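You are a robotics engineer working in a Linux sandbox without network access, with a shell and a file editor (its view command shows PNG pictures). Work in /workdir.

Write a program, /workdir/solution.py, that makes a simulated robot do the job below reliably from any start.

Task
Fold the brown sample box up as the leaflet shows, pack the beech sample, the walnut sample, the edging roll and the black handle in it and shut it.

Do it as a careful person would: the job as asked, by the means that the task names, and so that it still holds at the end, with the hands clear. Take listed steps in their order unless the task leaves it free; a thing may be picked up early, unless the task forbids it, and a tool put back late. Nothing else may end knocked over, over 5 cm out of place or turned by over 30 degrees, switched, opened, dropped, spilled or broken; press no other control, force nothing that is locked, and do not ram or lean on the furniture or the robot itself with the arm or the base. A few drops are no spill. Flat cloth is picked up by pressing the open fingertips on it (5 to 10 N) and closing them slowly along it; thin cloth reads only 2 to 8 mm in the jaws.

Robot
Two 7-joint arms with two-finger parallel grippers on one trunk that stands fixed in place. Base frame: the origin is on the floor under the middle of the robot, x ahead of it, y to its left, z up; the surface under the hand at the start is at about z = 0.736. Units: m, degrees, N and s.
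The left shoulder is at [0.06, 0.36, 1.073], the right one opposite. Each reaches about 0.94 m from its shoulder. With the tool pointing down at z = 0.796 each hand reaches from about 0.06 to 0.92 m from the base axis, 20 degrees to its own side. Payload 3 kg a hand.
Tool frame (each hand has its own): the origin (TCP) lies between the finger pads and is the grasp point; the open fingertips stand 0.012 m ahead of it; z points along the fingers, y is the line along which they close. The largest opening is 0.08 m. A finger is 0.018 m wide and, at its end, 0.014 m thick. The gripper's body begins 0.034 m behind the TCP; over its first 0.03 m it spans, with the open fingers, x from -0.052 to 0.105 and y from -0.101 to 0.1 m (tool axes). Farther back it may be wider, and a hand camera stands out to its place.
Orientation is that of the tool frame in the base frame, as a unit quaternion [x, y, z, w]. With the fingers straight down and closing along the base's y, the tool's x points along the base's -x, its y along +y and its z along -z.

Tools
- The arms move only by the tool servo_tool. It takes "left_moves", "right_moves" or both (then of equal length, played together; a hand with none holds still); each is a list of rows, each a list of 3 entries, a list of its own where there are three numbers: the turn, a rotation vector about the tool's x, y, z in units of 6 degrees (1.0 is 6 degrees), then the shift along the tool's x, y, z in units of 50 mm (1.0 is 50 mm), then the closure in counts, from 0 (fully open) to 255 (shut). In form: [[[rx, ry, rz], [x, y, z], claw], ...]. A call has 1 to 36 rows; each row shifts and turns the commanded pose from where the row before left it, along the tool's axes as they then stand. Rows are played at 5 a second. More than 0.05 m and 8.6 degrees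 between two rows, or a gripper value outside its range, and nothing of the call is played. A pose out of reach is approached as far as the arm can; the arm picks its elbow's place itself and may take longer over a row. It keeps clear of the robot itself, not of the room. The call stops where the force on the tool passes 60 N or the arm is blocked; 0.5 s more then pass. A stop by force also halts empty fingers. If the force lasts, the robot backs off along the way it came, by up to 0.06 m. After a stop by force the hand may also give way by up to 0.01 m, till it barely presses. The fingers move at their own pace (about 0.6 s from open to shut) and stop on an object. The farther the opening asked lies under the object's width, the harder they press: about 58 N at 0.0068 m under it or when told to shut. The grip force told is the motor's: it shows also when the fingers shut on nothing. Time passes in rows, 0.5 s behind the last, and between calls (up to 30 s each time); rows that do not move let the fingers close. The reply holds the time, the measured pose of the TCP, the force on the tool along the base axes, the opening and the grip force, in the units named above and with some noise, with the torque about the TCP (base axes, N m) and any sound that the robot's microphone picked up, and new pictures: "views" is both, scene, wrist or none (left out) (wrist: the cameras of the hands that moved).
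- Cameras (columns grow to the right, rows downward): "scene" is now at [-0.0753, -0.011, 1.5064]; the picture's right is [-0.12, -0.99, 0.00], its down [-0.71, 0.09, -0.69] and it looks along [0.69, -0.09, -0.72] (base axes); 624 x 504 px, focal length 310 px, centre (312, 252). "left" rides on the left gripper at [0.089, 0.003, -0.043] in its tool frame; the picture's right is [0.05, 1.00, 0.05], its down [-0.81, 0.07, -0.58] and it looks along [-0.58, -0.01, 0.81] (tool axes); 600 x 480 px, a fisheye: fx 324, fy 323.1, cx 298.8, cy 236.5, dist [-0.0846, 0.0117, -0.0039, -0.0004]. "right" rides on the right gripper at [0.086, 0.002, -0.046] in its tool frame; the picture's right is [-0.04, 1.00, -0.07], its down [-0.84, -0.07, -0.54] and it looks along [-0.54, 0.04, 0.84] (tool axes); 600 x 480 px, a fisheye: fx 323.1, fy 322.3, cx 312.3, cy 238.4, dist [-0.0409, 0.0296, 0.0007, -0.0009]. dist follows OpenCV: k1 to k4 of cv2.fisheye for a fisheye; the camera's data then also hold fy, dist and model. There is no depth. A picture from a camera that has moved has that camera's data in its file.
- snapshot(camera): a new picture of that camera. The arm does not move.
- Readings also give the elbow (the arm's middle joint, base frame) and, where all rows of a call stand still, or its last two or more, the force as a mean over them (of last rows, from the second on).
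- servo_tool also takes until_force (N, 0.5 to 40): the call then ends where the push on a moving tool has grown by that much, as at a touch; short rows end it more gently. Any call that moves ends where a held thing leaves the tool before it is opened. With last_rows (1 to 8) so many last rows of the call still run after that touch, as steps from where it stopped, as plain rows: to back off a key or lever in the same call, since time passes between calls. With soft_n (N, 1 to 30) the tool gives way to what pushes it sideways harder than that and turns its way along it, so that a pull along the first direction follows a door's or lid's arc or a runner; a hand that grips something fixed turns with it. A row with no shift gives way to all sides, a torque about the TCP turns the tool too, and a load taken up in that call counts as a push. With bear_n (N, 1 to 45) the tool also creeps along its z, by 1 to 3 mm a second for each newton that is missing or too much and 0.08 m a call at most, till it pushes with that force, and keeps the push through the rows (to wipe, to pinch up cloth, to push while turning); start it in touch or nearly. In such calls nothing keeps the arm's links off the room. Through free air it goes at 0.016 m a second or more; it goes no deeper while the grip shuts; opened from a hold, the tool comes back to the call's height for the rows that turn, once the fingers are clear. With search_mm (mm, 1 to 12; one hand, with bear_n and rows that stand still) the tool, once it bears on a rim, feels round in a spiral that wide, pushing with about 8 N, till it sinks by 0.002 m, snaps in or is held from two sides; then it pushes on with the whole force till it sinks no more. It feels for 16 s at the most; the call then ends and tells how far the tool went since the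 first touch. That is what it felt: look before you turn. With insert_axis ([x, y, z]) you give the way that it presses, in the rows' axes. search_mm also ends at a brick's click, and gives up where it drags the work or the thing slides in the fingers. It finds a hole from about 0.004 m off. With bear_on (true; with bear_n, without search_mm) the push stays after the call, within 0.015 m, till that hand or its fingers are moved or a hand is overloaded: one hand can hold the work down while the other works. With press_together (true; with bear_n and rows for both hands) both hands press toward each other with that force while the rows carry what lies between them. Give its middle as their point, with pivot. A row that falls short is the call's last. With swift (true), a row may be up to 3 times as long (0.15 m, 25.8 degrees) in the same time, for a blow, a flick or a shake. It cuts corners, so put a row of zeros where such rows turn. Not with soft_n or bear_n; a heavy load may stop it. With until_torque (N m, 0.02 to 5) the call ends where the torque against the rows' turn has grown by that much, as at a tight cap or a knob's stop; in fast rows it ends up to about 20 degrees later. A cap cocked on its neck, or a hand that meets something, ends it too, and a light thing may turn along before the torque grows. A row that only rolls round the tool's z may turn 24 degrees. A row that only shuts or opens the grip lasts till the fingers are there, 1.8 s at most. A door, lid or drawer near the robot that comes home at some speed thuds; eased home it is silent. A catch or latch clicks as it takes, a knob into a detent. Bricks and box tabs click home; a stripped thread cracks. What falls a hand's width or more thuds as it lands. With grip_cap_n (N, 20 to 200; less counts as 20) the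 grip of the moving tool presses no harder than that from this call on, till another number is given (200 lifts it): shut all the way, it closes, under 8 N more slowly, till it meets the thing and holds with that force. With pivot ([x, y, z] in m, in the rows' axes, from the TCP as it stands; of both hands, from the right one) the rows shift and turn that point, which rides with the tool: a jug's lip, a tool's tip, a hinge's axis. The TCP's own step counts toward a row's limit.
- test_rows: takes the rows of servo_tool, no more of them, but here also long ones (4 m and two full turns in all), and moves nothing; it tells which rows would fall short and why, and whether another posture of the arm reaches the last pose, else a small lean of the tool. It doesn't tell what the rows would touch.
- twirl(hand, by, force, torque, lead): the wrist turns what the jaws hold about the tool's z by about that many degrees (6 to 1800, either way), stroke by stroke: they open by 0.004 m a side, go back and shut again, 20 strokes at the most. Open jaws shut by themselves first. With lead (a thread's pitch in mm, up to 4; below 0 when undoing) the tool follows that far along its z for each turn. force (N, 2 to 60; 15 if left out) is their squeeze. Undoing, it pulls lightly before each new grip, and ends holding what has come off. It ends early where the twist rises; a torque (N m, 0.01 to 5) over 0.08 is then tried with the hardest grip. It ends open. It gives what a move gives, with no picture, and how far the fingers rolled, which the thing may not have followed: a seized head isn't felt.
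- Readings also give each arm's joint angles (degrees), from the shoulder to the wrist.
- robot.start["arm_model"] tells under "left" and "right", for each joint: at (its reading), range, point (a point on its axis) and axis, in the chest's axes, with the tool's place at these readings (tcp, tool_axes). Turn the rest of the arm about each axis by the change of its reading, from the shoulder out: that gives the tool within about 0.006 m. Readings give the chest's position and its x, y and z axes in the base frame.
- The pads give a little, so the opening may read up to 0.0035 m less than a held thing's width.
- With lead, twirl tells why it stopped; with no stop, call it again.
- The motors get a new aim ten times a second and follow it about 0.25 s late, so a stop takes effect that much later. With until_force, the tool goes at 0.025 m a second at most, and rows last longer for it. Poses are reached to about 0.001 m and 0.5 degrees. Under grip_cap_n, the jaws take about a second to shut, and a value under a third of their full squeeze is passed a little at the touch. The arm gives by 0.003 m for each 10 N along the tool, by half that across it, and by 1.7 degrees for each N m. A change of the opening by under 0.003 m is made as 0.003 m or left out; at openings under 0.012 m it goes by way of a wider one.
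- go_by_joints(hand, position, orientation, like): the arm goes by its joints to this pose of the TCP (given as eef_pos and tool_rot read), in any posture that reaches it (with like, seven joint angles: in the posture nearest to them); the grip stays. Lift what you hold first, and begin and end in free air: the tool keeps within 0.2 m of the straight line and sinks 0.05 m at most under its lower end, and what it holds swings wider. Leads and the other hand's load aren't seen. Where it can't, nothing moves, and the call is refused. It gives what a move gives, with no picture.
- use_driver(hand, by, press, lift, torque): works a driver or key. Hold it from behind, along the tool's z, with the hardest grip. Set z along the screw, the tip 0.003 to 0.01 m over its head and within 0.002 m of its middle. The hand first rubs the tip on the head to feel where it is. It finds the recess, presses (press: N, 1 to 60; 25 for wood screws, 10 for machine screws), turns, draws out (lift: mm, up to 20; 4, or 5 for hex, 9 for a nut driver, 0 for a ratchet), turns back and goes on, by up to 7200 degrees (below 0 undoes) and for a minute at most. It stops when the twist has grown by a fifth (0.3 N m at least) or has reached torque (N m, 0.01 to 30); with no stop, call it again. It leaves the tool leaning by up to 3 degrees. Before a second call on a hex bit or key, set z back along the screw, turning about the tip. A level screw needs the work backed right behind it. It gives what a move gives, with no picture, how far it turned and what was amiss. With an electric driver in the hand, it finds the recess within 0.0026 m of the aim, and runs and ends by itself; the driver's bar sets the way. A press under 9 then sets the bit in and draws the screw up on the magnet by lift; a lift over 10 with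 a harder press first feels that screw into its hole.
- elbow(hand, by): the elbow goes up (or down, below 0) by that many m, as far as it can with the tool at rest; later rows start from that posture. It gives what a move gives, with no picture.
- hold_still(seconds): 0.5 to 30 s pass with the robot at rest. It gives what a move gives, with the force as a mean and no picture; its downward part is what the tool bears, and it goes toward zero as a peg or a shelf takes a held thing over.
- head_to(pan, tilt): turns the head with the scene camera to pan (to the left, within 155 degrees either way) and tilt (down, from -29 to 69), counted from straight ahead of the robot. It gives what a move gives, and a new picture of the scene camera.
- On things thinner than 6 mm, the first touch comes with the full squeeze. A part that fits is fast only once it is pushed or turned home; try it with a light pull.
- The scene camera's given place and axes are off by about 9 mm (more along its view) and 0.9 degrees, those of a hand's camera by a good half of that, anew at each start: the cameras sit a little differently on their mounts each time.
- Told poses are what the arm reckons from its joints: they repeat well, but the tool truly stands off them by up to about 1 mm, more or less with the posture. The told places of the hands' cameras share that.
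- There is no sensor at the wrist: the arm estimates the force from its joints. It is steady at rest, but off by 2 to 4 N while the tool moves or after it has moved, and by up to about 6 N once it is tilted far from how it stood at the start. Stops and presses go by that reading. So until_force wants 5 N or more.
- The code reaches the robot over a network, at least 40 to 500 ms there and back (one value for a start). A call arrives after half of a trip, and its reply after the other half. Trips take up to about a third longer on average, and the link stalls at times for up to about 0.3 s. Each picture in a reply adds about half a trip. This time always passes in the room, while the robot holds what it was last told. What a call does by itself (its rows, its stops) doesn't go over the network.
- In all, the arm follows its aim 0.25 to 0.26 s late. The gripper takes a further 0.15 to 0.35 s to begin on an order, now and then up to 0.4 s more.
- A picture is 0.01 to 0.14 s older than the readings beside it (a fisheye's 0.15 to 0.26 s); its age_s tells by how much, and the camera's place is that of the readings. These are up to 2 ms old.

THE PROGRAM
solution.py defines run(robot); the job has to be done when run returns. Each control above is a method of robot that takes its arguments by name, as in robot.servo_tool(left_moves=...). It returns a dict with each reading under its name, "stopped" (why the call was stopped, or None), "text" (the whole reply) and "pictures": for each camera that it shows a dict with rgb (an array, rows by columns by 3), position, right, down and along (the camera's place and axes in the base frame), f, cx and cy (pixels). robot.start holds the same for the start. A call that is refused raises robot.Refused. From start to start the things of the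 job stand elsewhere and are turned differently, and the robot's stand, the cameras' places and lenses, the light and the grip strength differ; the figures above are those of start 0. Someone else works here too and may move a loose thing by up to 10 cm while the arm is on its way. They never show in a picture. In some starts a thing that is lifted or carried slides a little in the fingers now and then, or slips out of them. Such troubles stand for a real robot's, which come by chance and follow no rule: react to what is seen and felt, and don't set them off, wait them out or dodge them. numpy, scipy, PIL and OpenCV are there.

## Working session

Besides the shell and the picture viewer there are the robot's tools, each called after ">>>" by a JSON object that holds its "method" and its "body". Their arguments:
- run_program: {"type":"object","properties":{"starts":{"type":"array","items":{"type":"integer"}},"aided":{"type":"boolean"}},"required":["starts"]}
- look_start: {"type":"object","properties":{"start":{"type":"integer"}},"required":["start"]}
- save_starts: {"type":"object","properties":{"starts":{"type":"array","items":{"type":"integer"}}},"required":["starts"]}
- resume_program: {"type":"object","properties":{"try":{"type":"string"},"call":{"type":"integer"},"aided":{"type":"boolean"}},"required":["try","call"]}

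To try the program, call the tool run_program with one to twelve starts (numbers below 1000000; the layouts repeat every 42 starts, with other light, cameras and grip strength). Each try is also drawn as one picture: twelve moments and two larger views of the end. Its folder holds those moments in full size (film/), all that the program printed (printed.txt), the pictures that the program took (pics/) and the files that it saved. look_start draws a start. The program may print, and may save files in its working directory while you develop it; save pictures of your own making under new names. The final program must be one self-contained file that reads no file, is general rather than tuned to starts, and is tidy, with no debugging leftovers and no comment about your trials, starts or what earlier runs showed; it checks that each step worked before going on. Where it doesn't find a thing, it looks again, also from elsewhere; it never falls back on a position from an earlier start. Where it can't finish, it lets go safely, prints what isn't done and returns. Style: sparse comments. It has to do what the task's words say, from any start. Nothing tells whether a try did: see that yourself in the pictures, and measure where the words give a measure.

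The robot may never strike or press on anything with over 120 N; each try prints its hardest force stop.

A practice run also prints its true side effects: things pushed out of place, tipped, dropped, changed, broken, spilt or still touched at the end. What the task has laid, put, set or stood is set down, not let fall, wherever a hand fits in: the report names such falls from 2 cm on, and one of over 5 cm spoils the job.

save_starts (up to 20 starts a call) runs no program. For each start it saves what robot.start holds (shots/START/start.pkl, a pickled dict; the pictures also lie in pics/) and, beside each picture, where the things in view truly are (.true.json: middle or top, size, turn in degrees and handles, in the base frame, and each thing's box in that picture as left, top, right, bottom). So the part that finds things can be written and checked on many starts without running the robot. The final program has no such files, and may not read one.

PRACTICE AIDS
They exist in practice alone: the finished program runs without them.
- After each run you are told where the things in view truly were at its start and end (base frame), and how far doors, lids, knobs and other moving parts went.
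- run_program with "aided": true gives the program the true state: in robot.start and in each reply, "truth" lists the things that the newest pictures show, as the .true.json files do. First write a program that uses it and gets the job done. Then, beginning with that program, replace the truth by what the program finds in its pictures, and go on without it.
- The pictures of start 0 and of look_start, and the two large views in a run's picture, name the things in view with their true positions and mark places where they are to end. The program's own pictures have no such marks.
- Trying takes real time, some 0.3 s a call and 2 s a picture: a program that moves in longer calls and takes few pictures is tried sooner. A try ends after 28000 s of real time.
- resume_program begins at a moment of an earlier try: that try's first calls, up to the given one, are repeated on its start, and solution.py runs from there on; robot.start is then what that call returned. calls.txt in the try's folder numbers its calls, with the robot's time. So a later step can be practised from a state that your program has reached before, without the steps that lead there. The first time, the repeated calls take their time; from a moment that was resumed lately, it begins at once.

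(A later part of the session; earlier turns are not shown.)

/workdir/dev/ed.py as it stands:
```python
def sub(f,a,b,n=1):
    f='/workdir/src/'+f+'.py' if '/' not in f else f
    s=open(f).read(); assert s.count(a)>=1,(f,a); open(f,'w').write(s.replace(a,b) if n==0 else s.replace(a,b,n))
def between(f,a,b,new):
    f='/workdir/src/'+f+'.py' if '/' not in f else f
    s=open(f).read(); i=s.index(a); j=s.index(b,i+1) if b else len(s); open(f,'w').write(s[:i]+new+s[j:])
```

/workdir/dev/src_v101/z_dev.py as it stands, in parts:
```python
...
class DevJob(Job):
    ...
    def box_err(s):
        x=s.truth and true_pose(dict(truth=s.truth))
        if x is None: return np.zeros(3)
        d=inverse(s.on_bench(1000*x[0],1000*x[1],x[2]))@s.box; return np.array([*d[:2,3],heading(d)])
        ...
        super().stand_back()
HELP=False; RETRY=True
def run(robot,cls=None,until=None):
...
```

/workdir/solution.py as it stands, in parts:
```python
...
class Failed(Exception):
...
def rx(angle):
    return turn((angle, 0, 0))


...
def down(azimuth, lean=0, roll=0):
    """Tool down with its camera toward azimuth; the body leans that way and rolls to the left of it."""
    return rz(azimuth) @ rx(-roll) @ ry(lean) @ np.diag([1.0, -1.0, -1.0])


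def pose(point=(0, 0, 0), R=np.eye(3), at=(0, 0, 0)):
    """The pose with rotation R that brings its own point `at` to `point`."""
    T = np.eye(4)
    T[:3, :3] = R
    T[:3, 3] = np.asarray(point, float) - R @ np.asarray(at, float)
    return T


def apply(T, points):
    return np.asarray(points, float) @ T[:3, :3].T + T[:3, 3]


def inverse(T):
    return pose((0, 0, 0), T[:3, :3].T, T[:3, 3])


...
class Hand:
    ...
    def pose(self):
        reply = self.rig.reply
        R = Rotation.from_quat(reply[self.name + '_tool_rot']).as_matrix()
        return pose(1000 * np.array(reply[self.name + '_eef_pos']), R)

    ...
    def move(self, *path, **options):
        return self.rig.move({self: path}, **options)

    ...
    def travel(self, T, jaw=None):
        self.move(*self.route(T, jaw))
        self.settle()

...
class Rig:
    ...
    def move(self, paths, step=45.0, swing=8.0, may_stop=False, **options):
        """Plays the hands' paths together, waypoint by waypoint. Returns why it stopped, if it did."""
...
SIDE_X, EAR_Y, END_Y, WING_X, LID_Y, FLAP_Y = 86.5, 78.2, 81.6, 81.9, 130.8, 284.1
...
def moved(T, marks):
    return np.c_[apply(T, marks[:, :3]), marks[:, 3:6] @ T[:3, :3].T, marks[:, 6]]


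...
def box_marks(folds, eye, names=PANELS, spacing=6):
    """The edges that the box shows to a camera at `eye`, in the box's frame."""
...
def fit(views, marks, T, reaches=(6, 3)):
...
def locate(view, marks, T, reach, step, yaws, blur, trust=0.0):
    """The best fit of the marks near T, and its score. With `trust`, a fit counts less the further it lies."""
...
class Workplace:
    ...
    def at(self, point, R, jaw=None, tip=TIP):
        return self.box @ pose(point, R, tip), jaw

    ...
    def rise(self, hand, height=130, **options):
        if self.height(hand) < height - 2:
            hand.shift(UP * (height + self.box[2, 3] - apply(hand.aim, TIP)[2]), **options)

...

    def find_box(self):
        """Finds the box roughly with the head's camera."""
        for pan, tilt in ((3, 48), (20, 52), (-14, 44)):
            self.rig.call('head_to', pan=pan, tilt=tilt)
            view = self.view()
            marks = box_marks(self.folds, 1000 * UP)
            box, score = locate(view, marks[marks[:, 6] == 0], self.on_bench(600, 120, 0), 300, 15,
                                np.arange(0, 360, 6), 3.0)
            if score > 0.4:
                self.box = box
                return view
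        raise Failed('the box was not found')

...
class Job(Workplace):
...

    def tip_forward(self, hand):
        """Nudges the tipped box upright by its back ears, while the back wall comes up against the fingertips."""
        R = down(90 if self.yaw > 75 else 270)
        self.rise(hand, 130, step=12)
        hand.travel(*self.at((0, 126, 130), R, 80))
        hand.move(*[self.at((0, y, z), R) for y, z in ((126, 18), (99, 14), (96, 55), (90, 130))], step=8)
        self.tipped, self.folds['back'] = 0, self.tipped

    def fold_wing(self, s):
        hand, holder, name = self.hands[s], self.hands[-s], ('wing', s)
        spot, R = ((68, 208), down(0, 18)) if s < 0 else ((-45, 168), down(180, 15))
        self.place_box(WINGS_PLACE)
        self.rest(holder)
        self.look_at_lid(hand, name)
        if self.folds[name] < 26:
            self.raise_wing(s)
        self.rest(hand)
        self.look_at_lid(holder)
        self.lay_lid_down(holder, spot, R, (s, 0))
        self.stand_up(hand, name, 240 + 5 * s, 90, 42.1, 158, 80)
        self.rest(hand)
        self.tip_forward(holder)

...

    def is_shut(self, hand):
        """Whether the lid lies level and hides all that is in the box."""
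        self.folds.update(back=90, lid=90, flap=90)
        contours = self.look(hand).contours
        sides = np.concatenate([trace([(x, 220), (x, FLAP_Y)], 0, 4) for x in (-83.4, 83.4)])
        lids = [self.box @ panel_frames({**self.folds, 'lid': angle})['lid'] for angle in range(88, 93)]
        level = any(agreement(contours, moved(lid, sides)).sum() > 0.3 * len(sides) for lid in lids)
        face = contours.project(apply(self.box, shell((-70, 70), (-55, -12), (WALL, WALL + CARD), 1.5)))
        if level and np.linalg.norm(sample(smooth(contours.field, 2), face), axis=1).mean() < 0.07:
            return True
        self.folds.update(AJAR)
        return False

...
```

>>> {"method": "run_program", "body": {"starts": [1000,1001,1002,1003,1004,1005,1006,1007,1008,1009]}}

```text
start 1000: the program ran to its end; ended at 1218 s after 658 calls; force stops 0; side effects: none; picture: runs/102_start1000/film.png
truly, at the start (base frame, m): brown sample box middle [0.662, -0.063, 0.736], turned 105.0 degrees; beech sample middle [0.855, -0.215, 0.744], turned -124.0 degrees; brown sample box inside top [0.661, -0.064, 0.738], turned 105.0 degrees; walnut sample middle [0.622, -0.313, 0.744], turned 12.0 degrees; edging roll middle [0.802, -0.357, 0.744], turned -124.0 degrees; black handle middle [0.665, -0.276, 0.741], turned -166.0 degrees; brown sample box right side middle [0.633, 0.044, 0.736], turned to 0.0 degrees (shut 90.0, open 0.0); brown sample box right back ear middle [0.531, 0.016, 0.736], turned to 0.0 degrees (shut 90.0, open 0.0); brown sample box back wall middle [0.56, -0.091, 0.736], turned to -0.0 degrees (shut 90.0, open 0.0); brown sample box right front ear middle [0.737, 0.072, 0.736], turned to -0.0 degrees (shut 90.0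, open 0.0); brown sample box right lid wing middle [0.433, -0.021, 0.736], turned to 0.0 degrees (shut 90.0, open 0.0); brown sample box front wall middle [0.765, -0.036, 0.736], turned to -0.0 degrees (shut 90.0, open 0.0); brown sample box lid middle [0.462, -0.117, 0.736], turned to 0.0 degrees (shut 90.0, open 0.0); brown sample box wall top middle [0.792, -0.028, 0.736], turned to -0.0 degrees (shut 90.0, open 0.0); brown sample box left side middle [0.691, -0.171, 0.736], turned to 0.0 degrees (shut 90.0, open 0.0); brown sample box left lid wing middle [0.485, -0.215, 0.736], turned to 0.0 degrees (shut 90.0, open 0.0)
truly, at the end (base frame, m): brown sample box inside top [0.547, 0.063, 0.738], turned 10.0 degrees; aerial coupler middle [0.526, -0.593, 0.754], turned -92.0 degrees; large grommet cover middle [0.596, -0.607, 0.753], turned -92.0 degrees; large grommet middle [0.681, -0.61, 0.75], turned -92.0 degrees
truly, parts that move: brown sample box right side turns from 90 (shut) to 0 (open) degrees: 0 at the start, 0 to 153.3 on the way, 91.5 at the end; brown sample box right back ear turns from 90 (shut) to 0 (open) degrees: 0 at the start, -54.1 to 154.9 on the way, 89.5 at the end; brown sample box back wall turns from 90 (shut) to 0 (open) degrees: -0 at the start, -1.4 to 90.5 on the way, 87.5 at the end; brown sample box right front ear turns from 90 (shut) to 0 (open) degrees: -0 at the start, -54.1 to 148.9 on the way, 89.6 at the end; brown sample box right lid wing turns from 90 (shut) to 0 (open) degrees: 0 at the start, 0 to 158.5 on the way, 93.8 at the end; brown sample box front wall turns from 90 (shut) to 0 (open) degrees: -0 at the start, -1.7 to 90.9 on the way, 89.4 at the end; brown sample box lid turns from 90 (shut) to 0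 (open) degrees: 0 at the start, -2.4 to 92.9 on the way, 92.9 at the end; brown sample box wall top turns from 90 (shut) to 0 (open) degrees: -0 at the start, -0.6 to 97.7 on the way, 90.2 at the end
The box is folded, packed and shut.

start 1001: the program ran to its end; ended at 1150 s after 636 calls; force stops 0; side effects: none; picture: runs/102_start1001/film.png
truly, at the start (base frame, m): brown sample box middle [0.632, 0.199, 0.744], turned 66.0 degrees; beech sample middle [0.731, -0.087, 0.752], turned 31.0 degrees; brown sample box inside top [0.631, 0.2, 0.746], turned 66.0 degrees; walnut sample middle [0.562, -0.091, 0.752], turned 49.0 degrees; edging roll middle [0.676, -0.246, 0.752], turned -141.0 degrees; black handle middle [0.848, -0.112, 0.748], turned 163.0 degrees; brown sample box right back ear middle [0.581, 0.344, 0.744], turned to 0.0 degrees (shut 90.0, open 0.0); brown sample box right side middle [0.678, 0.301, 0.744], turned to 0.0 degrees (shut 90.0, open 0.0); brown sample box back wall middle [0.535, 0.243, 0.744], turned to -0.0 degrees (shut 90.0, open 0.0); brown sample box right lid wing middle [0.482, 0.378, 0.744], turned to 0.0 degrees (shut 90.0, open 0.0); brown sample box lid middle [0.443, 0.284, 0.744], turned to 0.0 degrees (shut 90.0, open 0.0); brown sample box right front ear middle [0.776, 0.256, 0.744], turned to -0.0 degrees (shut 90.0, open 0.0); brown sample box left back ear middle [0.49, 0.141, 0.744], turned to 0.0 degrees (shut 90.0, open 0.0); brown sample box front wall middle [0.729, 0.156, 0.744], turned to -0.0 degrees (shut 90.0, open 0.0); brown sample box left side middle [0.586, 0.098, 0.744], turned to 0.0 degrees (shut 90.0, open 0.0); large grommet cover middle [0.601, -0.503, 0.76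], turned -92.0 degrees
truly, at the end (base frame, m): brown sample box inside top [0.546, 0.065, 0.746], turned 9.0 degrees; aerial coupler middle [0.531, -0.489, 0.761], turned -92.0 degrees; large grommet cover middle [0.601, -0.503, 0.76], turned -92.0 degrees; large grommet middle [0.686, -0.506, 0.757], turned -92.0 degrees
truly, parts that move: brown sample box right back ear turns from 90 (shut) to 0 (open) degrees: 0 at the start, -58.6 to 155.2 on the way, 89.5 at the end; brown sample box right side turns from 90 (shut) to 0 (open) degrees: 0 at the start, 0 to 154.7 on the way, 91.5 at the end; brown sample box back wall turns from 90 (shut) to 0 (open) degrees: -0 at the start, -1.3 to 90.5 on the way, 87.4 at the end; brown sample box right lid wing turns from 90 (shut) to 0 (open) degrees: 0 at the start, 0 to 156.2 on the way, 92.1 at the end; brown sample box lid turns from 90 (shut) to 0 (open) degrees: 0 at the start, -2.3 to 92.6 on the way, 92.6 at the end; brown sample box right front ear turns from 90 (shut) to 0 (open) degrees: -0 at the start, -58.7 to 148.4 on the way, 89.6 at the end; brown sample box left back ear turns from 90 (shut) to 0 (open) degrees: 0 at the start, -54.7 to 155.2 on the way, 89.5 at the end; brown sample box front wall turns from 90 (shut) to 0 (open) degrees: -0 at the start, -0 to 90.9 on the way, 89.4 at the end
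The box is folded, packed and shut.

start 1002: the program ran to its end; ended at 1140 s after 640 calls; force stops 0; side effects: none; picture: runs/102_start1002/film.png
truly, at the start (base frame, m): brown sample box middle [0.666, 0.176, 0.74], turned 57.0 degrees; beech sample middle [0.79, -0.261, 0.748], turned -165.0 degrees; brown sample box inside top [0.664, 0.177, 0.742], turned 57.0 degrees; walnut sample middle [0.649, -0.258, 0.748], turned -45.0 degrees; edging roll middle [0.694, -0.039, 0.749], turned 137.0 degrees; black handle middle [0.515, -0.073, 0.745], turned -156.0 degrees; brown sample box right back ear middle [0.637, 0.326, 0.74], turned to 0.0 degrees (shut 90.0, open 0.0); brown sample box back wall middle [0.576, 0.233, 0.74], turned to -0.0 degrees (shut 90.0, open 0.0); brown sample box right side middle [0.726, 0.269, 0.74], turned to 0.0 degrees (shut 90.0, open 0.0); brown sample box right lid wing middle [0.543, 0.374, 0.74], turned to 0.0 degrees (shut 90.0, open 0.0); brown sample box lid middle [0.491, 0.288, 0.74], turned to 0.0 degrees (shut 90.0, open 0.0); brown sample box left back ear middle [0.517, 0.139, 0.74], turned to 0.0 degrees (shut 90.0, open 0.0); brown sample box right front ear middle [0.816, 0.211, 0.74], turned to -0.0 degrees (shut 90.0, open 0.0); brown sample box left side middle [0.606, 0.082, 0.74], turned to 0.0 degrees (shut 90.0, open 0.0); brown sample box left lid wing middle [0.434, 0.204, 0.74], turned to 0.0 degrees (shut 90.0, open 0.0); brown sample box front wall middle [0.755, 0.118, 0.74], turned to -0.0 degrees (shut 90.0, open 0.0)
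truly, at the end (base frame, m): brown sample box inside top [0.545, 0.066, 0.742], turned 10.0 degrees; aerial coupler middle [0.508, -0.534, 0.757], turned -96.0 degrees; large grommet cover middle [0.577, -0.554, 0.756], turned -96.0 degrees; large grommet middle [0.661, -0.563, 0.753], turned -96.0 degrees
truly, parts that move: brown sample box right back ear turns from 90 (shut) to 0 (open) degrees: 0 at the start, -54.6 to 153.5 on the way, 89.5 at the end; brown sample box back wall turns from 90 (shut) to 0 (open) degrees: -0 at the start, -1.3 to 90.5 on the way, 87.4 at the end; brown sample box right side turns from 90 (shut) to 0 (open) degrees: 0 at the start, 0 to 153.5 on the way, 91.5 at the end; brown sample box right lid wing turns from 90 (shut) to 0 (open) degrees: 0 at the start, 0 to 153.3 on the way, 90.4 at the end; brown sample box lid turns from 90 (shut) to 0 (open) degrees: 0 at the start, -3.1 to 92.6 on the way, 92.6 at the end; brown sample box left back ear turns from 90 (shut) to 0 (open) degrees: 0 at the start, -60.6 to 154.6 on the way, 89.4 at the end; brown sample box right front ear turns from 90 (shut) to 0 (open) degrees: -0 at the start, -54.6 to 147.3 on the way, 89.6 at the end; brown sample box left side turns from 90 (shut) to 0 (open) degrees: 0 at the start, 0 to 155.3 on the way, 90.3 at the end
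The box is folded, packed and shut.

start 1003: the program ran to its end; ended at 1217 s after 615 calls; force stops 0; side effects: none; picture: runs/102_start1003/film.png
truly, at the start (base frame, m): brown sample box middle [0.568, 0.213, 0.743], turned -11.0 degrees; beech sample middle [0.519, -0.021, 0.75], turned -96.0 degrees; brown sample box inside top [0.568, 0.215, 0.744], turned -11.0 degrees; walnut sample middle [0.769, -0.123, 0.75], turned 1.0 degrees; edging roll middle [0.679, -0.106, 0.751], turned 156.0 degrees; black handle middle [0.643, -0.233, 0.747], turned 2.0 degrees; brown sample box back wall middle [0.588, 0.318, 0.743], turned to -0.0 degrees (shut 90.0, open 0.0); brown sample box left side middle [0.459, 0.234, 0.743], turned to 0.0 degrees (shut 90.0, open 0.0); brown sample box left back ear middle [0.479, 0.338, 0.743], turned to 0.0 degrees (shut 90.0, open 0.0); brown sample box right side middle [0.677, 0.192, 0.743], turned to 0.0 degrees (shut 90.0, open 0.0); brown sample box front wall middle [0.548, 0.109, 0.743], turned to -0.0 degrees (shut 90.0, open 0.0); brown sample box right back ear middle [0.697, 0.296, 0.743], turned to 0.0 degrees (shut 90.0, open 0.0); brown sample box left front ear middle [0.439, 0.128, 0.743], turned to -0.0 degrees (shut 90.0, open 0.0); brown sample box wall top middle [0.543, 0.081, 0.743], turned to -0.0 degrees (shut 90.0, open 0.0); brown sample box lid middle [0.607, 0.417, 0.743], turned to 0.0 degrees (shut 90.0, open 0.0); brown sample box right front ear middle [0.657, 0.087, 0.743], turned to -0.0 degrees (shut 90.0, open 0.0)
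truly, at the end (base frame, m): brown sample box inside top [0.544, 0.064, 0.744], turned 10.0 degrees; aerial coupler middle [0.485, -0.454, 0.76], turned -90.0 degrees; large grommet cover middle [0.555, -0.467, 0.759], turned -90.0 degrees; large grommet middle [0.64, -0.467, 0.756], turned -90.0 degrees
truly, parts that move: brown sample box back wall turns from 90 (shut) to 0 (open) degrees: -0 at the start, -1.4 to 90.6 on the way, 87.4 at the end; brown sample box left side turns from 90 (shut) to 0 (open) degrees: 0 at the start, 0 to 156.2 on the way, 91.3 at the end; brown sample box left back ear turns from 90 (shut) to 0 (open) degrees: 0 at the start, -63.7 to 156 on the way, 89.5 at the end; brown sample box right side turns from 90 (shut) to 0 (open) degrees: 0 at the start, 0 to 152.3 on the way, 91.5 at the end; brown sample box front wall turns from 90 (shut) to 0 (open) degrees: -0 at the start, -0 to 91 on the way, 89.4 at the end; brown sample box right back ear turns from 90 (shut) to 0 (open) degrees: 0 at the start, -50.4 to 154.8 on the way, 89.5 at the end; brown sample box left front ear turns from 90 (shut) to 0 (open) degrees: -0 at the start, -63.8 to 150.4 on the way, 89.6 at the end; brown sample box wall top turns from 90 (shut) to 0 (open) degrees: -0 at the start, -0 to 98.1 on the way, 92.9 at the end
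The box is folded, packed and shut.

start 1004: the program ran to its end; ended at 1154 s after 665 calls; force stops 0; side effects: none; picture: runs/102_start1004/film.png
truly, at the start (base frame, m): brown sample box middle [0.622, 0.219, 0.739], turned 33.0 degrees; beech sample middle [0.61, -0.021, 0.746], turned -22.0 degrees; brown sample box inside top [0.621, 0.221, 0.74], turned 33.0 degrees; walnut sample middle [0.495, -0.07, 0.746], turned -141.0 degrees; edging roll middle [0.646, -0.157, 0.747], turned 109.0 degrees; black handle middle [0.703, -0.049, 0.744], turned 126.0 degrees; brown sample box left back ear middle [0.472, 0.248, 0.739], turned to 0.0 degrees (shut 90.0, open 0.0); brown sample box back wall middle [0.565, 0.308, 0.739], turned to -0.0 degrees (shut 90.0, open 0.0); brown sample box left side middle [0.529, 0.159, 0.739], turned to 0.0 degrees (shut 90.0, open 0.0); brown sample box left lid wing middle [0.423, 0.341, 0.739], turned to 0.0 degrees (shut 90.0, open 0.0); brown sample box lid middle [0.51, 0.393, 0.739], turned to 0.0 degrees (shut 90.0, open 0.0); brown sample box right back ear middle [0.658, 0.368, 0.739], turned to 0.0 degrees (shut 90.0, open 0.0); brown sample box left front ear middle [0.587, 0.069, 0.739], turned to -0.0 degrees (shut 90.0, open 0.0); brown sample box front wall middle [0.68, 0.13, 0.739], turned to -0.0 degrees (shut 90.0, open 0.0); brown sample box right side middle [0.716, 0.279, 0.739], turned to 0.0 degrees (shut 90.0, open 0.0); brown sample box wall top middle [0.695, 0.106, 0.739], turned to -0.0 degrees (shut 90.0, open 0.0)
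truly, at the end (base frame, m): brown sample box middle [0.548, 0.067, 0.739], turned 10.0 degrees; aerial coupler middle [0.593, -0.47, 0.756], turned -84.0 degrees; large grommet cover middle [0.664, -0.475, 0.755], turned -84.0 degrees; large grommet middle [0.748, -0.466, 0.752], turned -84.0 degrees
truly, parts that move: brown sample box left back ear turns from 90 (shut) to 0 (open) degrees: 0 at the start, -62.1 to 154.3 on the way, 89.4 at the end; brown sample box back wall turns from 90 (shut) to 0 (open) degrees: -0 at the start, -1.3 to 90.5 on the way, 87.4 at the end; brown sample box left side turns from 90 (shut) to 0 (open) degrees: 0 at the start, 0 to 155.7 on the way, 89.6 at the end; brown sample box left lid wing turns from 90 (shut) to 0 (open) degrees: 0 at the start, 0 to 152.3 on the way, 90 at the end; brown sample box lid turns from 90 (shut) to 0 (open) degrees: 0 at the start, -1.9 to 92.6 on the way, 92.6 at the end; brown sample box right back ear turns from 90 (shut) to 0 (open) degrees: 0 at the start, -65.5 to 154.3 on the way, 89.5 at the end; brown sample box left front ear turns from 90 (shut) to 0 (open) degrees: -0 at the start, -62.1 to 147.2 on the way, 89.6 at the end; brown sample box front wall turns from 90 (shut) to 0 (open) degrees: -0 at the start, -0 to 90.7 on the way, 89.4 at the end
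The box is folded, packed and shut.

start 1005: the program ran to its end; ended at 1037 s after 591 calls; force stops 0; side effects: none; picture: runs/102_start1005/film.png
truly, at the start (base frame, m): brown sample box middle [0.559, 0.1, 0.75], turned 18.0 degrees; beech sample middle [0.752, -0.258, 0.758], turned -124.0 degrees; brown sample box inside top [0.558, 0.101, 0.752], turned 18.0 degrees; walnut sample middle [0.623, -0.312, 0.758], turned 61.0 degrees; edging roll middle [0.489, -0.311, 0.759], turned -6.0 degrees; black handle middle [0.581, -0.157, 0.755], turned -65.0 degrees; brown sample box back wall middle [0.527, 0.201, 0.75], turned to -0.0 degrees (shut 90.0, open 0.0); brown sample box left back ear middle [0.421, 0.167, 0.75], turned to 0.0 degrees (shut 90.0, open 0.0); brown sample box left side middle [0.453, 0.066, 0.75], turned to 0.0 degrees (shut 90.0, open 0.0); brown sample box right back ear middle [0.633, 0.234, 0.75], turned to 0.0 degrees (shut 90.0, open 0.0); brown sample box lid middle [0.496, 0.297, 0.75], turned to 0.0 degrees (shut 90.0, open 0.0); brown sample box right side middle [0.665, 0.133, 0.75], turned to 0.0 degrees (shut 90.0, open 0.0); brown sample box left lid wing middle [0.399, 0.27, 0.75], turned to 0.0 degrees (shut 90.0, open 0.0); brown sample box front wall middle [0.591, -0.002, 0.75], turned to -0.0 degrees (shut 90.0, open 0.0); brown sample box left front ear middle [0.485, -0.036, 0.75], turned to -0.0 degrees (shut 90.0, open 0.0); brown sample box right lid wing middle [0.591, 0.331, 0.75], turned to 0.0 degrees (shut 90.0, open 0.0)
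truly, at the end (base frame, m): brown sample box middle [0.547, 0.065, 0.75], turned 10.0 degrees; aerial coupler middle [0.475, -0.561, 0.768], turned -93.0 degrees; large grommet cover middle [0.544, -0.577, 0.767], turned -93.0 degrees; large grommet middle [0.629, -0.582, 0.764], turned -93.0 degrees
truly, parts that move: brown sample box back wall turns from 90 (shut) to 0 (open) degrees: -0 at the start, -1.3 to 90.6 on the way, 87.4 at the end; brown sample box left back ear turns from 90 (shut) to 0 (open) degrees: 0 at the start, -58.6 to 154.9 on the way, 89.4 at the end; brown sample box left side turns from 90 (shut) to 0 (open) degrees: 0 at the start, 0 to 154.7 on the way, 89.8 at the end; brown sample box right back ear turns from 90 (shut) to 0 (open) degrees: 0 at the start, -54.4 to 154.8 on the way, 89.5 at the end; brown sample box lid turns from 90 (shut) to 0 (open) degrees: 0 at the start, -2.1 to 92.4 on the way, 92.4 at the end; brown sample box right side turns from 90 (shut) to 0 (open) degrees: 0 at the start, 0 to 153.4 on the way, 91.4 at the end; brown sample box left lid wing turns from 90 (shut) to 0 (open) degrees: 0 at the start, 0 to 153.6 on the way, 89.9 at the end; brown sample box front wall turns from 90 (shut) to 0 (open) degrees: -0 at the start, -0 to 90.9 on the way, 89.4 at the end
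The box is folded, packed and shut.

start 1006: the program ran to its end; ended at 801 s after 439 calls; force stops 0; side effects: none; picture: runs/102_start1006/film.png
truly, at the start (base frame, m): brown sample box middle [0.54, -0.037, 0.733], turned 81.0 degrees; beech sample middle [0.827, -0.225, 0.74], turned 172.0 degrees; brown sample box inside top [0.538, -0.037, 0.735], turned 81.0 degrees; walnut sample middle [0.571, -0.335, 0.74], turned -32.0 degrees; edging roll middle [0.662, -0.399, 0.741], turned -72.0 degrees; black handle middle [0.83, -0.351, 0.738], turned -22.0 degrees; brown sample box right side middle [0.556, 0.073, 0.733], turned to 0.0 degrees (shut 90.0, open 0.0); brown sample box right back ear middle [0.452, 0.088, 0.733], turned to 0.0 degrees (shut 90.0, open 0.0); brown sample box right front ear middle [0.663, 0.057, 0.733], turned to -0.0 degrees (shut 90.0, open 0.0); brown sample box back wall middle [0.435, -0.021, 0.733], turned to -0.0 degrees (shut 90.0, open 0.0); brown sample box front wall middle [0.645, -0.053, 0.733], turned to -0.0 degrees (shut 90.0, open 0.0); brown sample box wall top middle [0.673, -0.057, 0.733], turned to -0.0 degrees (shut 90.0, open 0.0); brown sample box inner wall middle [0.7, -0.061, 0.733], turned to -0.0 degrees (shut 90.0, open 0.0); brown sample box left side middle [0.523, -0.147, 0.733], turned to 0.0 degrees (shut 90.0, open 0.0); brown sample box right lid wing middle [0.347, 0.094, 0.733], turned to 0.0 degrees (shut 90.0, open 0.0); brown sample box left back ear middle [0.419, -0.131, 0.733], turned to 0.0 degrees (shut 90.0, open 0.0)
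truly, at the end (base frame, m): brown sample box middle [0.666, 0.099, 0.78], turned 100.0 degrees; beech sample middle [0.827, -0.225, 0.74], turned 172.0 degrees; brown sample box inside top [0.663, 0.098, 0.78], turned 100.0 degrees; walnut sample middle [0.571, -0.335, 0.74], turned -32.0 degrees; edging roll middle [0.662, -0.399, 0.741], turned -72.0 degrees; black handle middle [0.83, -0.351, 0.738], turned -22.0 degrees; aerial coupler middle [0.507, -0.64, 0.751], turned -94.0 degrees; large grommet cover middle [0.576, -0.657, 0.75], turned -94.0 degrees; large grommet middle [0.661, -0.663, 0.747], turned -94.0 degrees
truly, parts that move: brown sample box right side turns from 90 (shut) to 0 (open) degrees: 0 at the start, 0 to 151.5 on the way, 91.5 at the end; brown sample box right back ear turns from 90 (shut) to 0 (open) degrees: 0 at the start, -47.3 to 154.2 on the way, 90.4 at the end; brown sample box right front ear turns from 90 (shut) to 0 (open) degrees: -0 at the start, -47.3 to 146.6 on the way, 89.6 at the end; brown sample box back wall turns from 90 (shut) to 0 (open) degrees: -0 at the start, -1.4 to 43.7 on the way, 34.8 at the end; brown sample box front wall turns from 90 (shut) to 0 (open) degrees: -0 at the start, -0 to 91 on the way, 89.4 at the end; brown sample box wall top turns from 90 (shut) to 0 (open) degrees: -0 at the start, -0 to 98.1 on the way, 90.1 at the end; brown sample box inner wall turns from 90 (shut) to 0 (open) degrees: -0 at the start, -0 to 109 on the way, 89 at the end; brown sample box left side turns from 90 (shut) to 0 (open) degrees: 0 at the start, 0 to 154.1 on the way, 90.3 at the end
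Stopped while folding the lid wings: the box is not where it should be. Not done: folding the lid wings, folding the lid flap, packing the beech sample, packing the walnut sample, packing the edging roll, packing the black handle, shutting the box.

start 1007: the program ran to its end; ended at 1369 s after 711 calls; force stops 0; side effects: none; picture: runs/102_start1007/film.png
truly, at the start (base frame, m): brown sample box middle [0.633, 0.256, 0.744], turned 23.0 degrees; beech sample middle [0.586, 0.042, 0.752], turned -174.0 degrees; brown sample box inside top [0.632, 0.257, 0.746], turned 23.0 degrees; walnut sample middle [0.787, 0.012, 0.752], turned -89.0 degrees; edging roll middle [0.642, -0.089, 0.752], turned 82.0 degrees; black handle middle [0.696, -0.008, 0.749], turned 46.0 degrees; brown sample box left back ear middle [0.49, 0.309, 0.744], turned to 0.0 degrees (shut 90.0, open 0.0); brown sample box back wall middle [0.591, 0.353, 0.744], turned to -0.0 degrees (shut 90.0, open 0.0); brown sample box left lid wing middle [0.458, 0.41, 0.744], turned to 0.0 degrees (shut 90.0, open 0.0); brown sample box left side middle [0.531, 0.212, 0.744], turned to 0.0 degrees (shut 90.0, open 0.0); brown sample box lid middle [0.552, 0.446, 0.744], turned to 0.0 degrees (shut 90.0, open 0.0); brown sample box right back ear middle [0.694, 0.396, 0.744], turned to 0.0 degrees (shut 90.0, open 0.0); brown sample box lid flap middle [0.514, 0.535, 0.744], turned to 0.0 degrees (shut 90.0, open 0.0); brown sample box right lid wing middle [0.643, 0.489, 0.744], turned to 0.0 degrees (shut 90.0, open 0.0); aerial coupler middle [0.544, -0.394, 0.761], turned -85.0 degrees; brown sample box left front ear middle [0.573, 0.113, 0.744], turned to -0.0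 degrees (shut 90.0, open 0.0)
truly, at the end (base frame, m): brown sample box middle [0.546, 0.064, 0.744], turned 9.0 degrees; brown sample box inside top [0.546, 0.065, 0.746], turned 9.0 degrees; aerial coupler middle [0.544, -0.394, 0.761], turned -85.0 degrees; large grommet cover middle [0.615, -0.401, 0.76], turned -85.0 degrees; large grommet middle [0.7, -0.394, 0.757], turned -85.0 degrees
truly, parts that move: brown sample box left back ear turns from 90 (shut) to 0 (open) degrees: 0 at the start, -49 to 151.7 on the way, 89.5 at the end; brown sample box back wall turns from 90 (shut) to 0 (open) degrees: -0 at the start, -1.3 to 90.5 on the way, 87.5 at the end; brown sample box left lid wing turns from 90 (shut) to 0 (open) degrees: 0 at the start, 0 to 153.1 on the way, 90.5 at the end; brown sample box left side turns from 90 (shut) to 0 (open) degrees: 0 at the start, 0 to 151.9 on the way, 90.9 at the end; brown sample box lid turns from 90 (shut) to 0 (open) degrees: 0 at the start, -2.5 to 93.6 on the way, 93.6 at the end; brown sample box right back ear turns from 90 (shut) to 0 (open) degrees: 0 at the start, -55.6 to 153.9 on the way, 89.5 at the end; brown sample box lid flap turns from 90 (shut) to 0 (open) degrees: 0 at the start, -1.5 to 105.1 on the way, 86.1 at the end; brown sample box right lid wing turns from 90 (shut) to 0 (open) degrees: 0 at the start, 0 to 154.9 on the way, 91.6 at the end
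The box is folded, packed and shut.

start 1008: the program ran to its end; ended at 1197 s after 678 calls; force stops 0; side effects: none; picture: runs/102_start1008/film.png
truly, at the start (base frame, m): brown sample box middle [0.551, 0.012, 0.737], turned 82.0 degrees; beech sample middle [0.739, -0.143, 0.745], turned -3.0 degrees; brown sample box inside top [0.549, 0.012, 0.738], turned 82.0 degrees; walnut sample middle [0.663, -0.218, 0.745], turned 61.0 degrees; edging roll middle [0.682, -0.309, 0.746], turned -154.0 degrees; black handle middle [0.889, -0.161, 0.742], turned 94.0 degrees; brown sample box right side middle [0.566, 0.122, 0.737], turned to 0.0 degrees (shut 90.0, open 0.0); brown sample box right back ear middle [0.461, 0.136, 0.737], turned to 0.0 degrees (shut 90.0, open 0.0); brown sample box right front ear middle [0.672, 0.108, 0.737], turned to -0.0 degrees (shut 90.0, open 0.0); brown sample box back wall middle [0.445, 0.026, 0.737], turned to -0.0 degrees (shut 90.0, open 0.0); brown sample box right lid wing middle [0.356, 0.14, 0.737], turned to 0.0 degrees (shut 90.0, open 0.0); brown sample box front wall middle [0.656, -0.002, 0.737], turned to -0.0 degrees (shut 90.0, open 0.0); brown sample box wall top middle [0.684, -0.006, 0.737], turned to -0.0 degrees (shut 90.0, open 0.0); brown sample box lid middle [0.345, 0.039, 0.737], turned to 0.0 degrees (shut 90.0, open 0.0); brown sample box inner wall middle [0.711, -0.01, 0.737], turned to 0.0 degrees (shut 90.0, open 0.0); aerial coupler middle [0.466, -0.59, 0.754], turned -96.0 degrees
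truly, at the end (base frame, m): brown sample box middle [0.547, 0.065, 0.737], turned 10.0 degrees; brown sample box inside top [0.547, 0.067, 0.738], turned 10.0 degrees; aerial coupler middle [0.466, -0.59, 0.754], turned -96.0 degrees; large grommet cover middle [0.534, -0.609, 0.753], turned -96.0 degrees; large grommet middle [0.619, -0.618, 0.75], turned -96.0 degrees
truly, parts that move: brown sample box right side turns from 90 (shut) to 0 (open) degrees: 0 at the start, 0 to 152.8 on the way, 91.5 at the end; brown sample box right back ear turns from 90 (shut) to 0 (open) degrees: 0 at the start, -52.3 to 155.3 on the way, 89.5 at the end; brown sample box right front ear turns from 90 (shut) to 0 (open) degrees: -0 at the start, -52.4 to 149.1 on the way, 89.6 at the end; brown sample box back wall turns from 90 (shut) to 0 (open) degrees: -0 at the start, -1.3 to 90.6 on the way, 87.4 at the end; brown sample box right lid wing turns from 90 (shut) to 0 (open) degrees: 0 at the start, 0 to 154.1 on the way, 90.8 at the end; brown sample box front wall turns from 90 (shut) to 0 (open) degrees: -0 at the start, -0 to 90.9 on the way, 89.4 at the end; brown sample box wall top turns from 90 (shut) to 0 (open) degrees: -0 at the start, -0 to 97.9 on the way, 90.2 at the end; brown sample box lid turns from 90 (shut) to 0 (open) degrees: 0 at the start, -1.9 to 92.4 on the way, 92.4 at the end
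The box is folded, packed and shut.

start 1009: the program ran to its end; ended at 1200 s after 693 calls; force stops 0; side effects: none; picture: runs/102_start1009/film.png
truly, at the start (base frame, m): brown sample box middle [0.561, 0.126, 0.74], turned 78.0 degrees; beech sample middle [0.806, 0.046, 0.748], turned 2.0 degrees; brown sample box inside top [0.56, 0.127, 0.741], turned 78.0 degrees; walnut sample middle [0.561, -0.17, 0.748], turned 31.0 degrees; edging roll middle [0.692, -0.074, 0.749], turned -14.0 degrees; black handle middle [0.825, -0.092, 0.744], turned -87.0 degrees; brown sample box right side middle [0.584, 0.235, 0.74], turned to 0.0 degrees (shut 90.0, open 0.0); brown sample box right front ear middle [0.689, 0.213, 0.74], turned to -0.0 degrees (shut 90.0, open 0.0); brown sample box right back ear middle [0.48, 0.256, 0.74], turned to 0.0 degrees (shut 90.0, open 0.0); brown sample box front wall middle [0.665, 0.105, 0.74], turned to -0.0 degrees (shut 90.0, open 0.0); brown sample box wall top middle [0.693, 0.099, 0.74], turned to -0.0 degrees (shut 90.0, open 0.0); brown sample box back wall middle [0.457, 0.148, 0.74], turned to -0.0 degrees (shut 90.0, open 0.0); brown sample box inner wall middle [0.72, 0.094, 0.74], turned to -0.0 degrees (shut 90.0, open 0.0); aerial coupler middle [0.554, -0.499, 0.757], turned -89.0 degrees; brown sample box right lid wing middle [0.375, 0.268, 0.74], turned to 0.0 degrees (shut 90.0, open 0.0); large grommet cover middle [0.624, -0.51, 0.756], turned -89.0 degrees
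truly, at the end (base frame, m): brown sample box middle [0.547, 0.064, 0.74], turned 10.0 degrees; aerial coupler middle [0.554, -0.499, 0.757], turned -89.0 degrees; large grommet cover middle [0.624, -0.51, 0.756], turned -89.0 degrees; large grommet middle [0.709, -0.509, 0.753], turned -89.0 degrees
truly, parts that move: brown sample box right side turns from 90 (shut) to 0 (open) degrees: 0 at the start, 0 to 152.6 on the way, 91.4 at the end; brown sample box right front ear turns from 90 (shut) to 0 (open) degrees: -0 at the start, -51.4 to 147.6 on the way, 89.6 at the end; brown sample box right back ear turns from 90 (shut) to 0 (open) degrees: 0 at the start, -51.4 to 154.4 on the way, 89.5 at the end; brown sample box front wall turns from 90 (shut) to 0 (open) degrees: -0 at the start, -0 to 90.9 on the way, 89.4 at the end; brown sample box wall top turns from 90 (shut) to 0 (open) degrees: -0 at the start, -0 to 97.3 on the way, 89.6 at the end; brown sample box back wall turns from 90 (shut) to 0 (open) degrees: -0 at the start, -1.4 to 90.5 on the way, 87.3 at the end; brown sample box inner wall turns from 90 (shut) to 0 (open) degrees: -0 at the start, -0 to 110.5 on the way, 89.6 at the end; brown sample box right lid wing turns from 90 (shut) to 0 (open) degrees: 0 at the start, 0 to 154.4 on the way, 91.1 at the end
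The box is folded, packed and shut.
```

```bash
cd /workdir; tail -n 3 runs/102_*/printed.txt
```

```text
==> runs/102_start1000/printed.txt <==
The box is folded, packed and shut.

==> runs/102_start1001/printed.txt <==
The box is folded, packed and shut.

==> runs/102_start1002/printed.txt <==
The box is folded, packed and shut.

==> runs/102_start1003/printed.txt <==
The box is folded, packed and shut.

==> runs/102_start1004/printed.txt <==
The box is folded, packed and shut.

==> runs/102_start1005/printed.txt <==
The box is folded, packed and shut.

==> runs/102_start1006/printed.txt <==
Stopped while folding the lid wings: the box is not where it should be. Not done: folding the lid wings, folding the lid flap, packing the beech sample, packing the walnut sample, packing the edging roll, packing the black handle, shutting the box.

==> runs/102_start1007/printed.txt <==
The box is folded, packed and shut.

==> runs/102_start1008/printed.txt <==
The box is folded, packed and shut.

==> runs/102_start1009/printed.txt <==
The box is folded, packed and shut.
```

```bash
cd /workdir; ls runs/102_start1006/pics | grep png | tail -16 | tr '\n' ' '; sed -n 340,400p runs/102_start1006/calls.txt | awk '{printf "%s:%s ",$1,substr($4,1,4)}'; python3 - <<'EOF'
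import glob
from PIL import Image, ImageDraw
fs=sorted(glob.glob('/workdir/runs/102_start1006/pics/*.png'))[-24:-12]
W=Image.new('RGB',(1600,960))
for i,f in enumerate(fs):
    im=Image.open(f).convert('RGB').resize((400,320),Image.LANCZOS); ImageDraw.Draw(im).text((5,5),f[-14:],fill='yellow'); W.paste(im,(400*(i%4),320*(i//4)))
W.save('dev/a.png')
EOF
```

```text
437_scene.png 439_scene.png 442_right.png 444_right.png 451_right.png 453_right.png 455_scene.png 457_scene.png 460_right.png 462_right.png 470_right.png 472_right.png 474_scene.png 476_scene.png 479_right.png 481_right.png 340:serv 341:hold 342:snap 343:serv 344:serv 345:serv 346:hold 347:serv 348:serv 349:hold 350:snap 351:serv 352:serv 353:serv 354:serv 355:go_b 356:serv 357:serv 358:serv 359:serv 360:hold 361:snap 362:serv 363:serv 364:serv 365:serv 366:serv 367:hold 368:snap 369:hold 370:snap 371:serv 372:head 373:hold 374:snap 375:serv 376:go_b 377:hold 378:snap 379:hold 380:snap 381:serv 382:serv 383:serv 384:serv 385:serv 386:hold 387:snap 388:hold 389:snap 390:serv 391:head 392:hold 393:snap 394:serv 395:hold 396:snap 397:hold 398:snap 399:serv 400:serv 
```

View /workdir/dev/a.png

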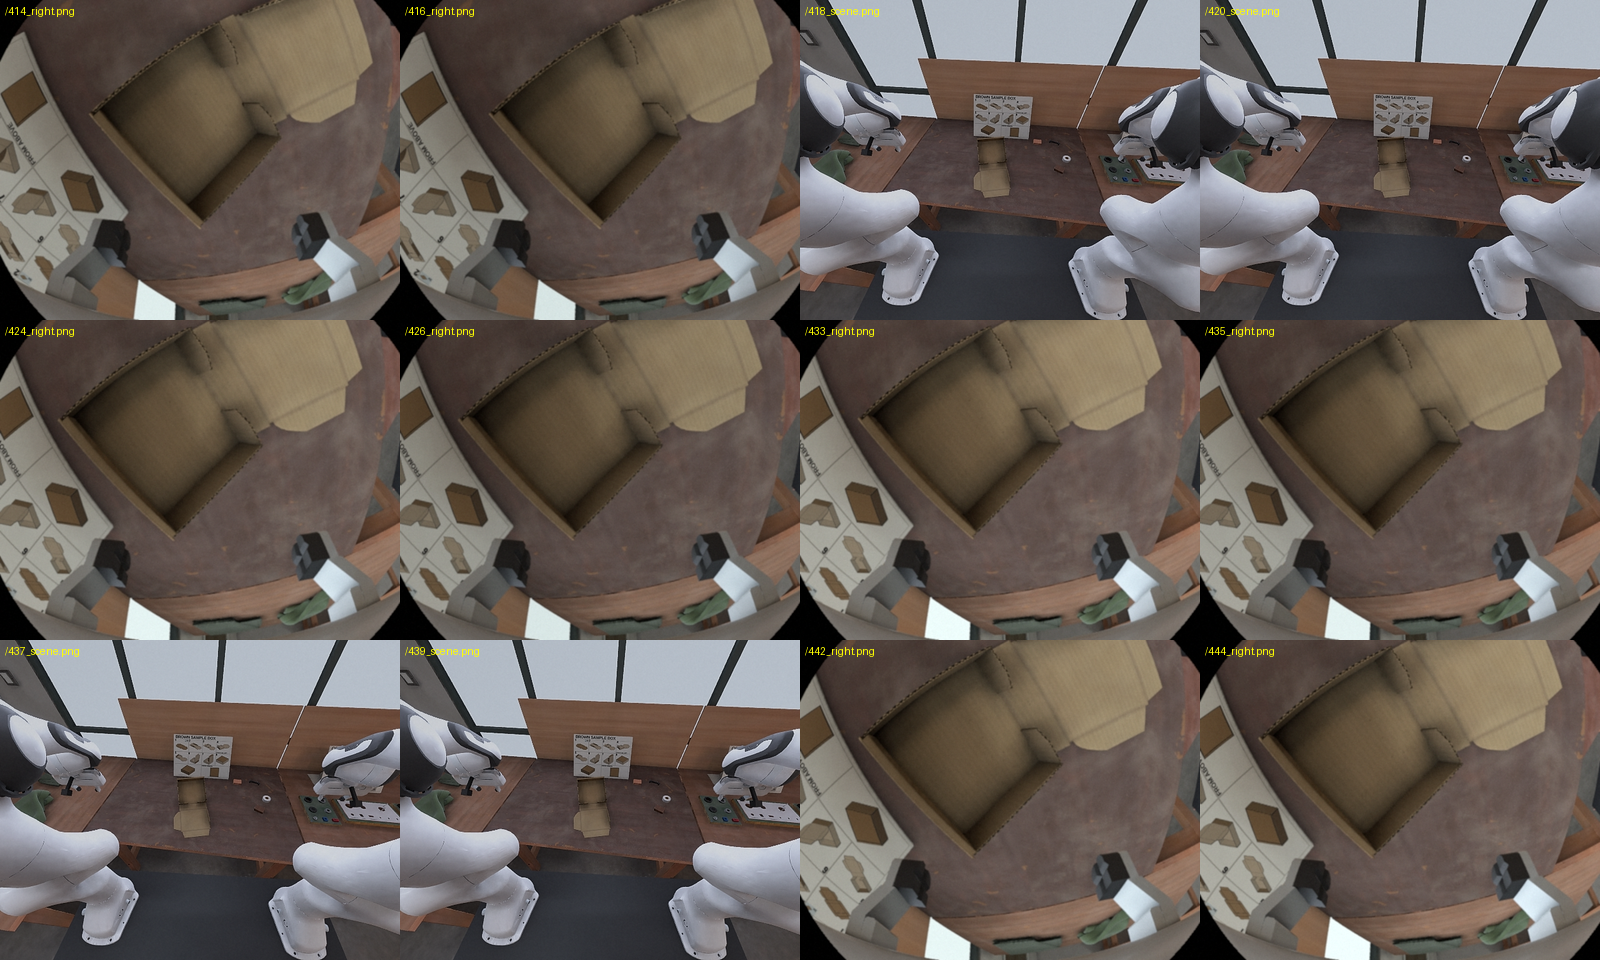

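```bash
cd /workdir; cat > /tmp/e.py <<'EOF'
import sys; sys.path.insert(0,'/workdir/dev')
from ed import *
f='f_job'
between(f,'    def tip_forward','    def fold_wing','''    def tip_forward(self, hand):
        """Nudges the tipped box by its back ears till it stands on its base again."""
        R, back = down(90 if self.yaw > 75 else 270), self.tipped
        self.rise(hand, step=12)
        for _ in range(4):
            hand.travel(*self.at((0, 124, 130), R, 80))
            self.nudge(hand, R)
            hand.travel(*self.at((0, 10, 170), R))
            if self.stands_upright(hand, back):
                self.tipped, self.folds['back'] = 0, back
                return
        raise Failed('the box stays tipped back')

    def nudge(self, hand, R):
        hand.move(*[self.at((0, y, z), R) for y, z in ((124, 9), (117, 9), (98, 24), (96, 55), (90, 130))], step=8)

''')
sub('e_place','''    def find_box(self):''','''    def stands_upright(self, hand, back):
        """Finds the box, be it on its base or tipped back onto its lid, and tells which it is."""
        view, fits = self.view(hand), {}
        for tilt in (0, back - 4, back, back + 4):
            T = pose((0, END_Y, 0), rx(-tilt), (0, END_Y, 0))
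            marks = box_marks({**self.folds, 'back': tilt or back}, apply(inverse(self.box @ T), view.eye))
            fits[tilt] = locate(view, moved(T, marks), self.box, 36, 6, (-4, 0, 4), 4.0)
        tilt = max(fits, key=lambda tilt: fits[tilt][1])
        self.box = fits[tilt][0]
        self.tilt_scores = [round(fit[1], 2) for fit in fits.values()]
        return tilt == 0

    def find_box(self):''')
sub('z_dev','''    def is_shut(s''','''    def stands_upright(s,hand,back):
        r=super().stands_upright(hand,back); t=s.tilt_scores; e=s.box_err()
        if not r or t[0]<max(t[1:])+0.25 or np.hypot(*e[:2])>5 or VERB: log('  !',s.rig.n,'upright',r,*t,e)
        return r
    def is_shut(s''')
sub('z_dev','HELP=False;','HELP=False; VERB=False;')
EOF
python3 /tmp/e.py; dev/build "RETRY=True; UNTIL=12; VERB=True"; cat >> solution.py <<'EOF'
class X(DevJob):
    k=0
    def nudge(s,hand,R):
        s.k+=1
        if s.k%2==0: super().nudge(hand,R)
DEVJOB=X
EOF
```

```text
(no output)
```

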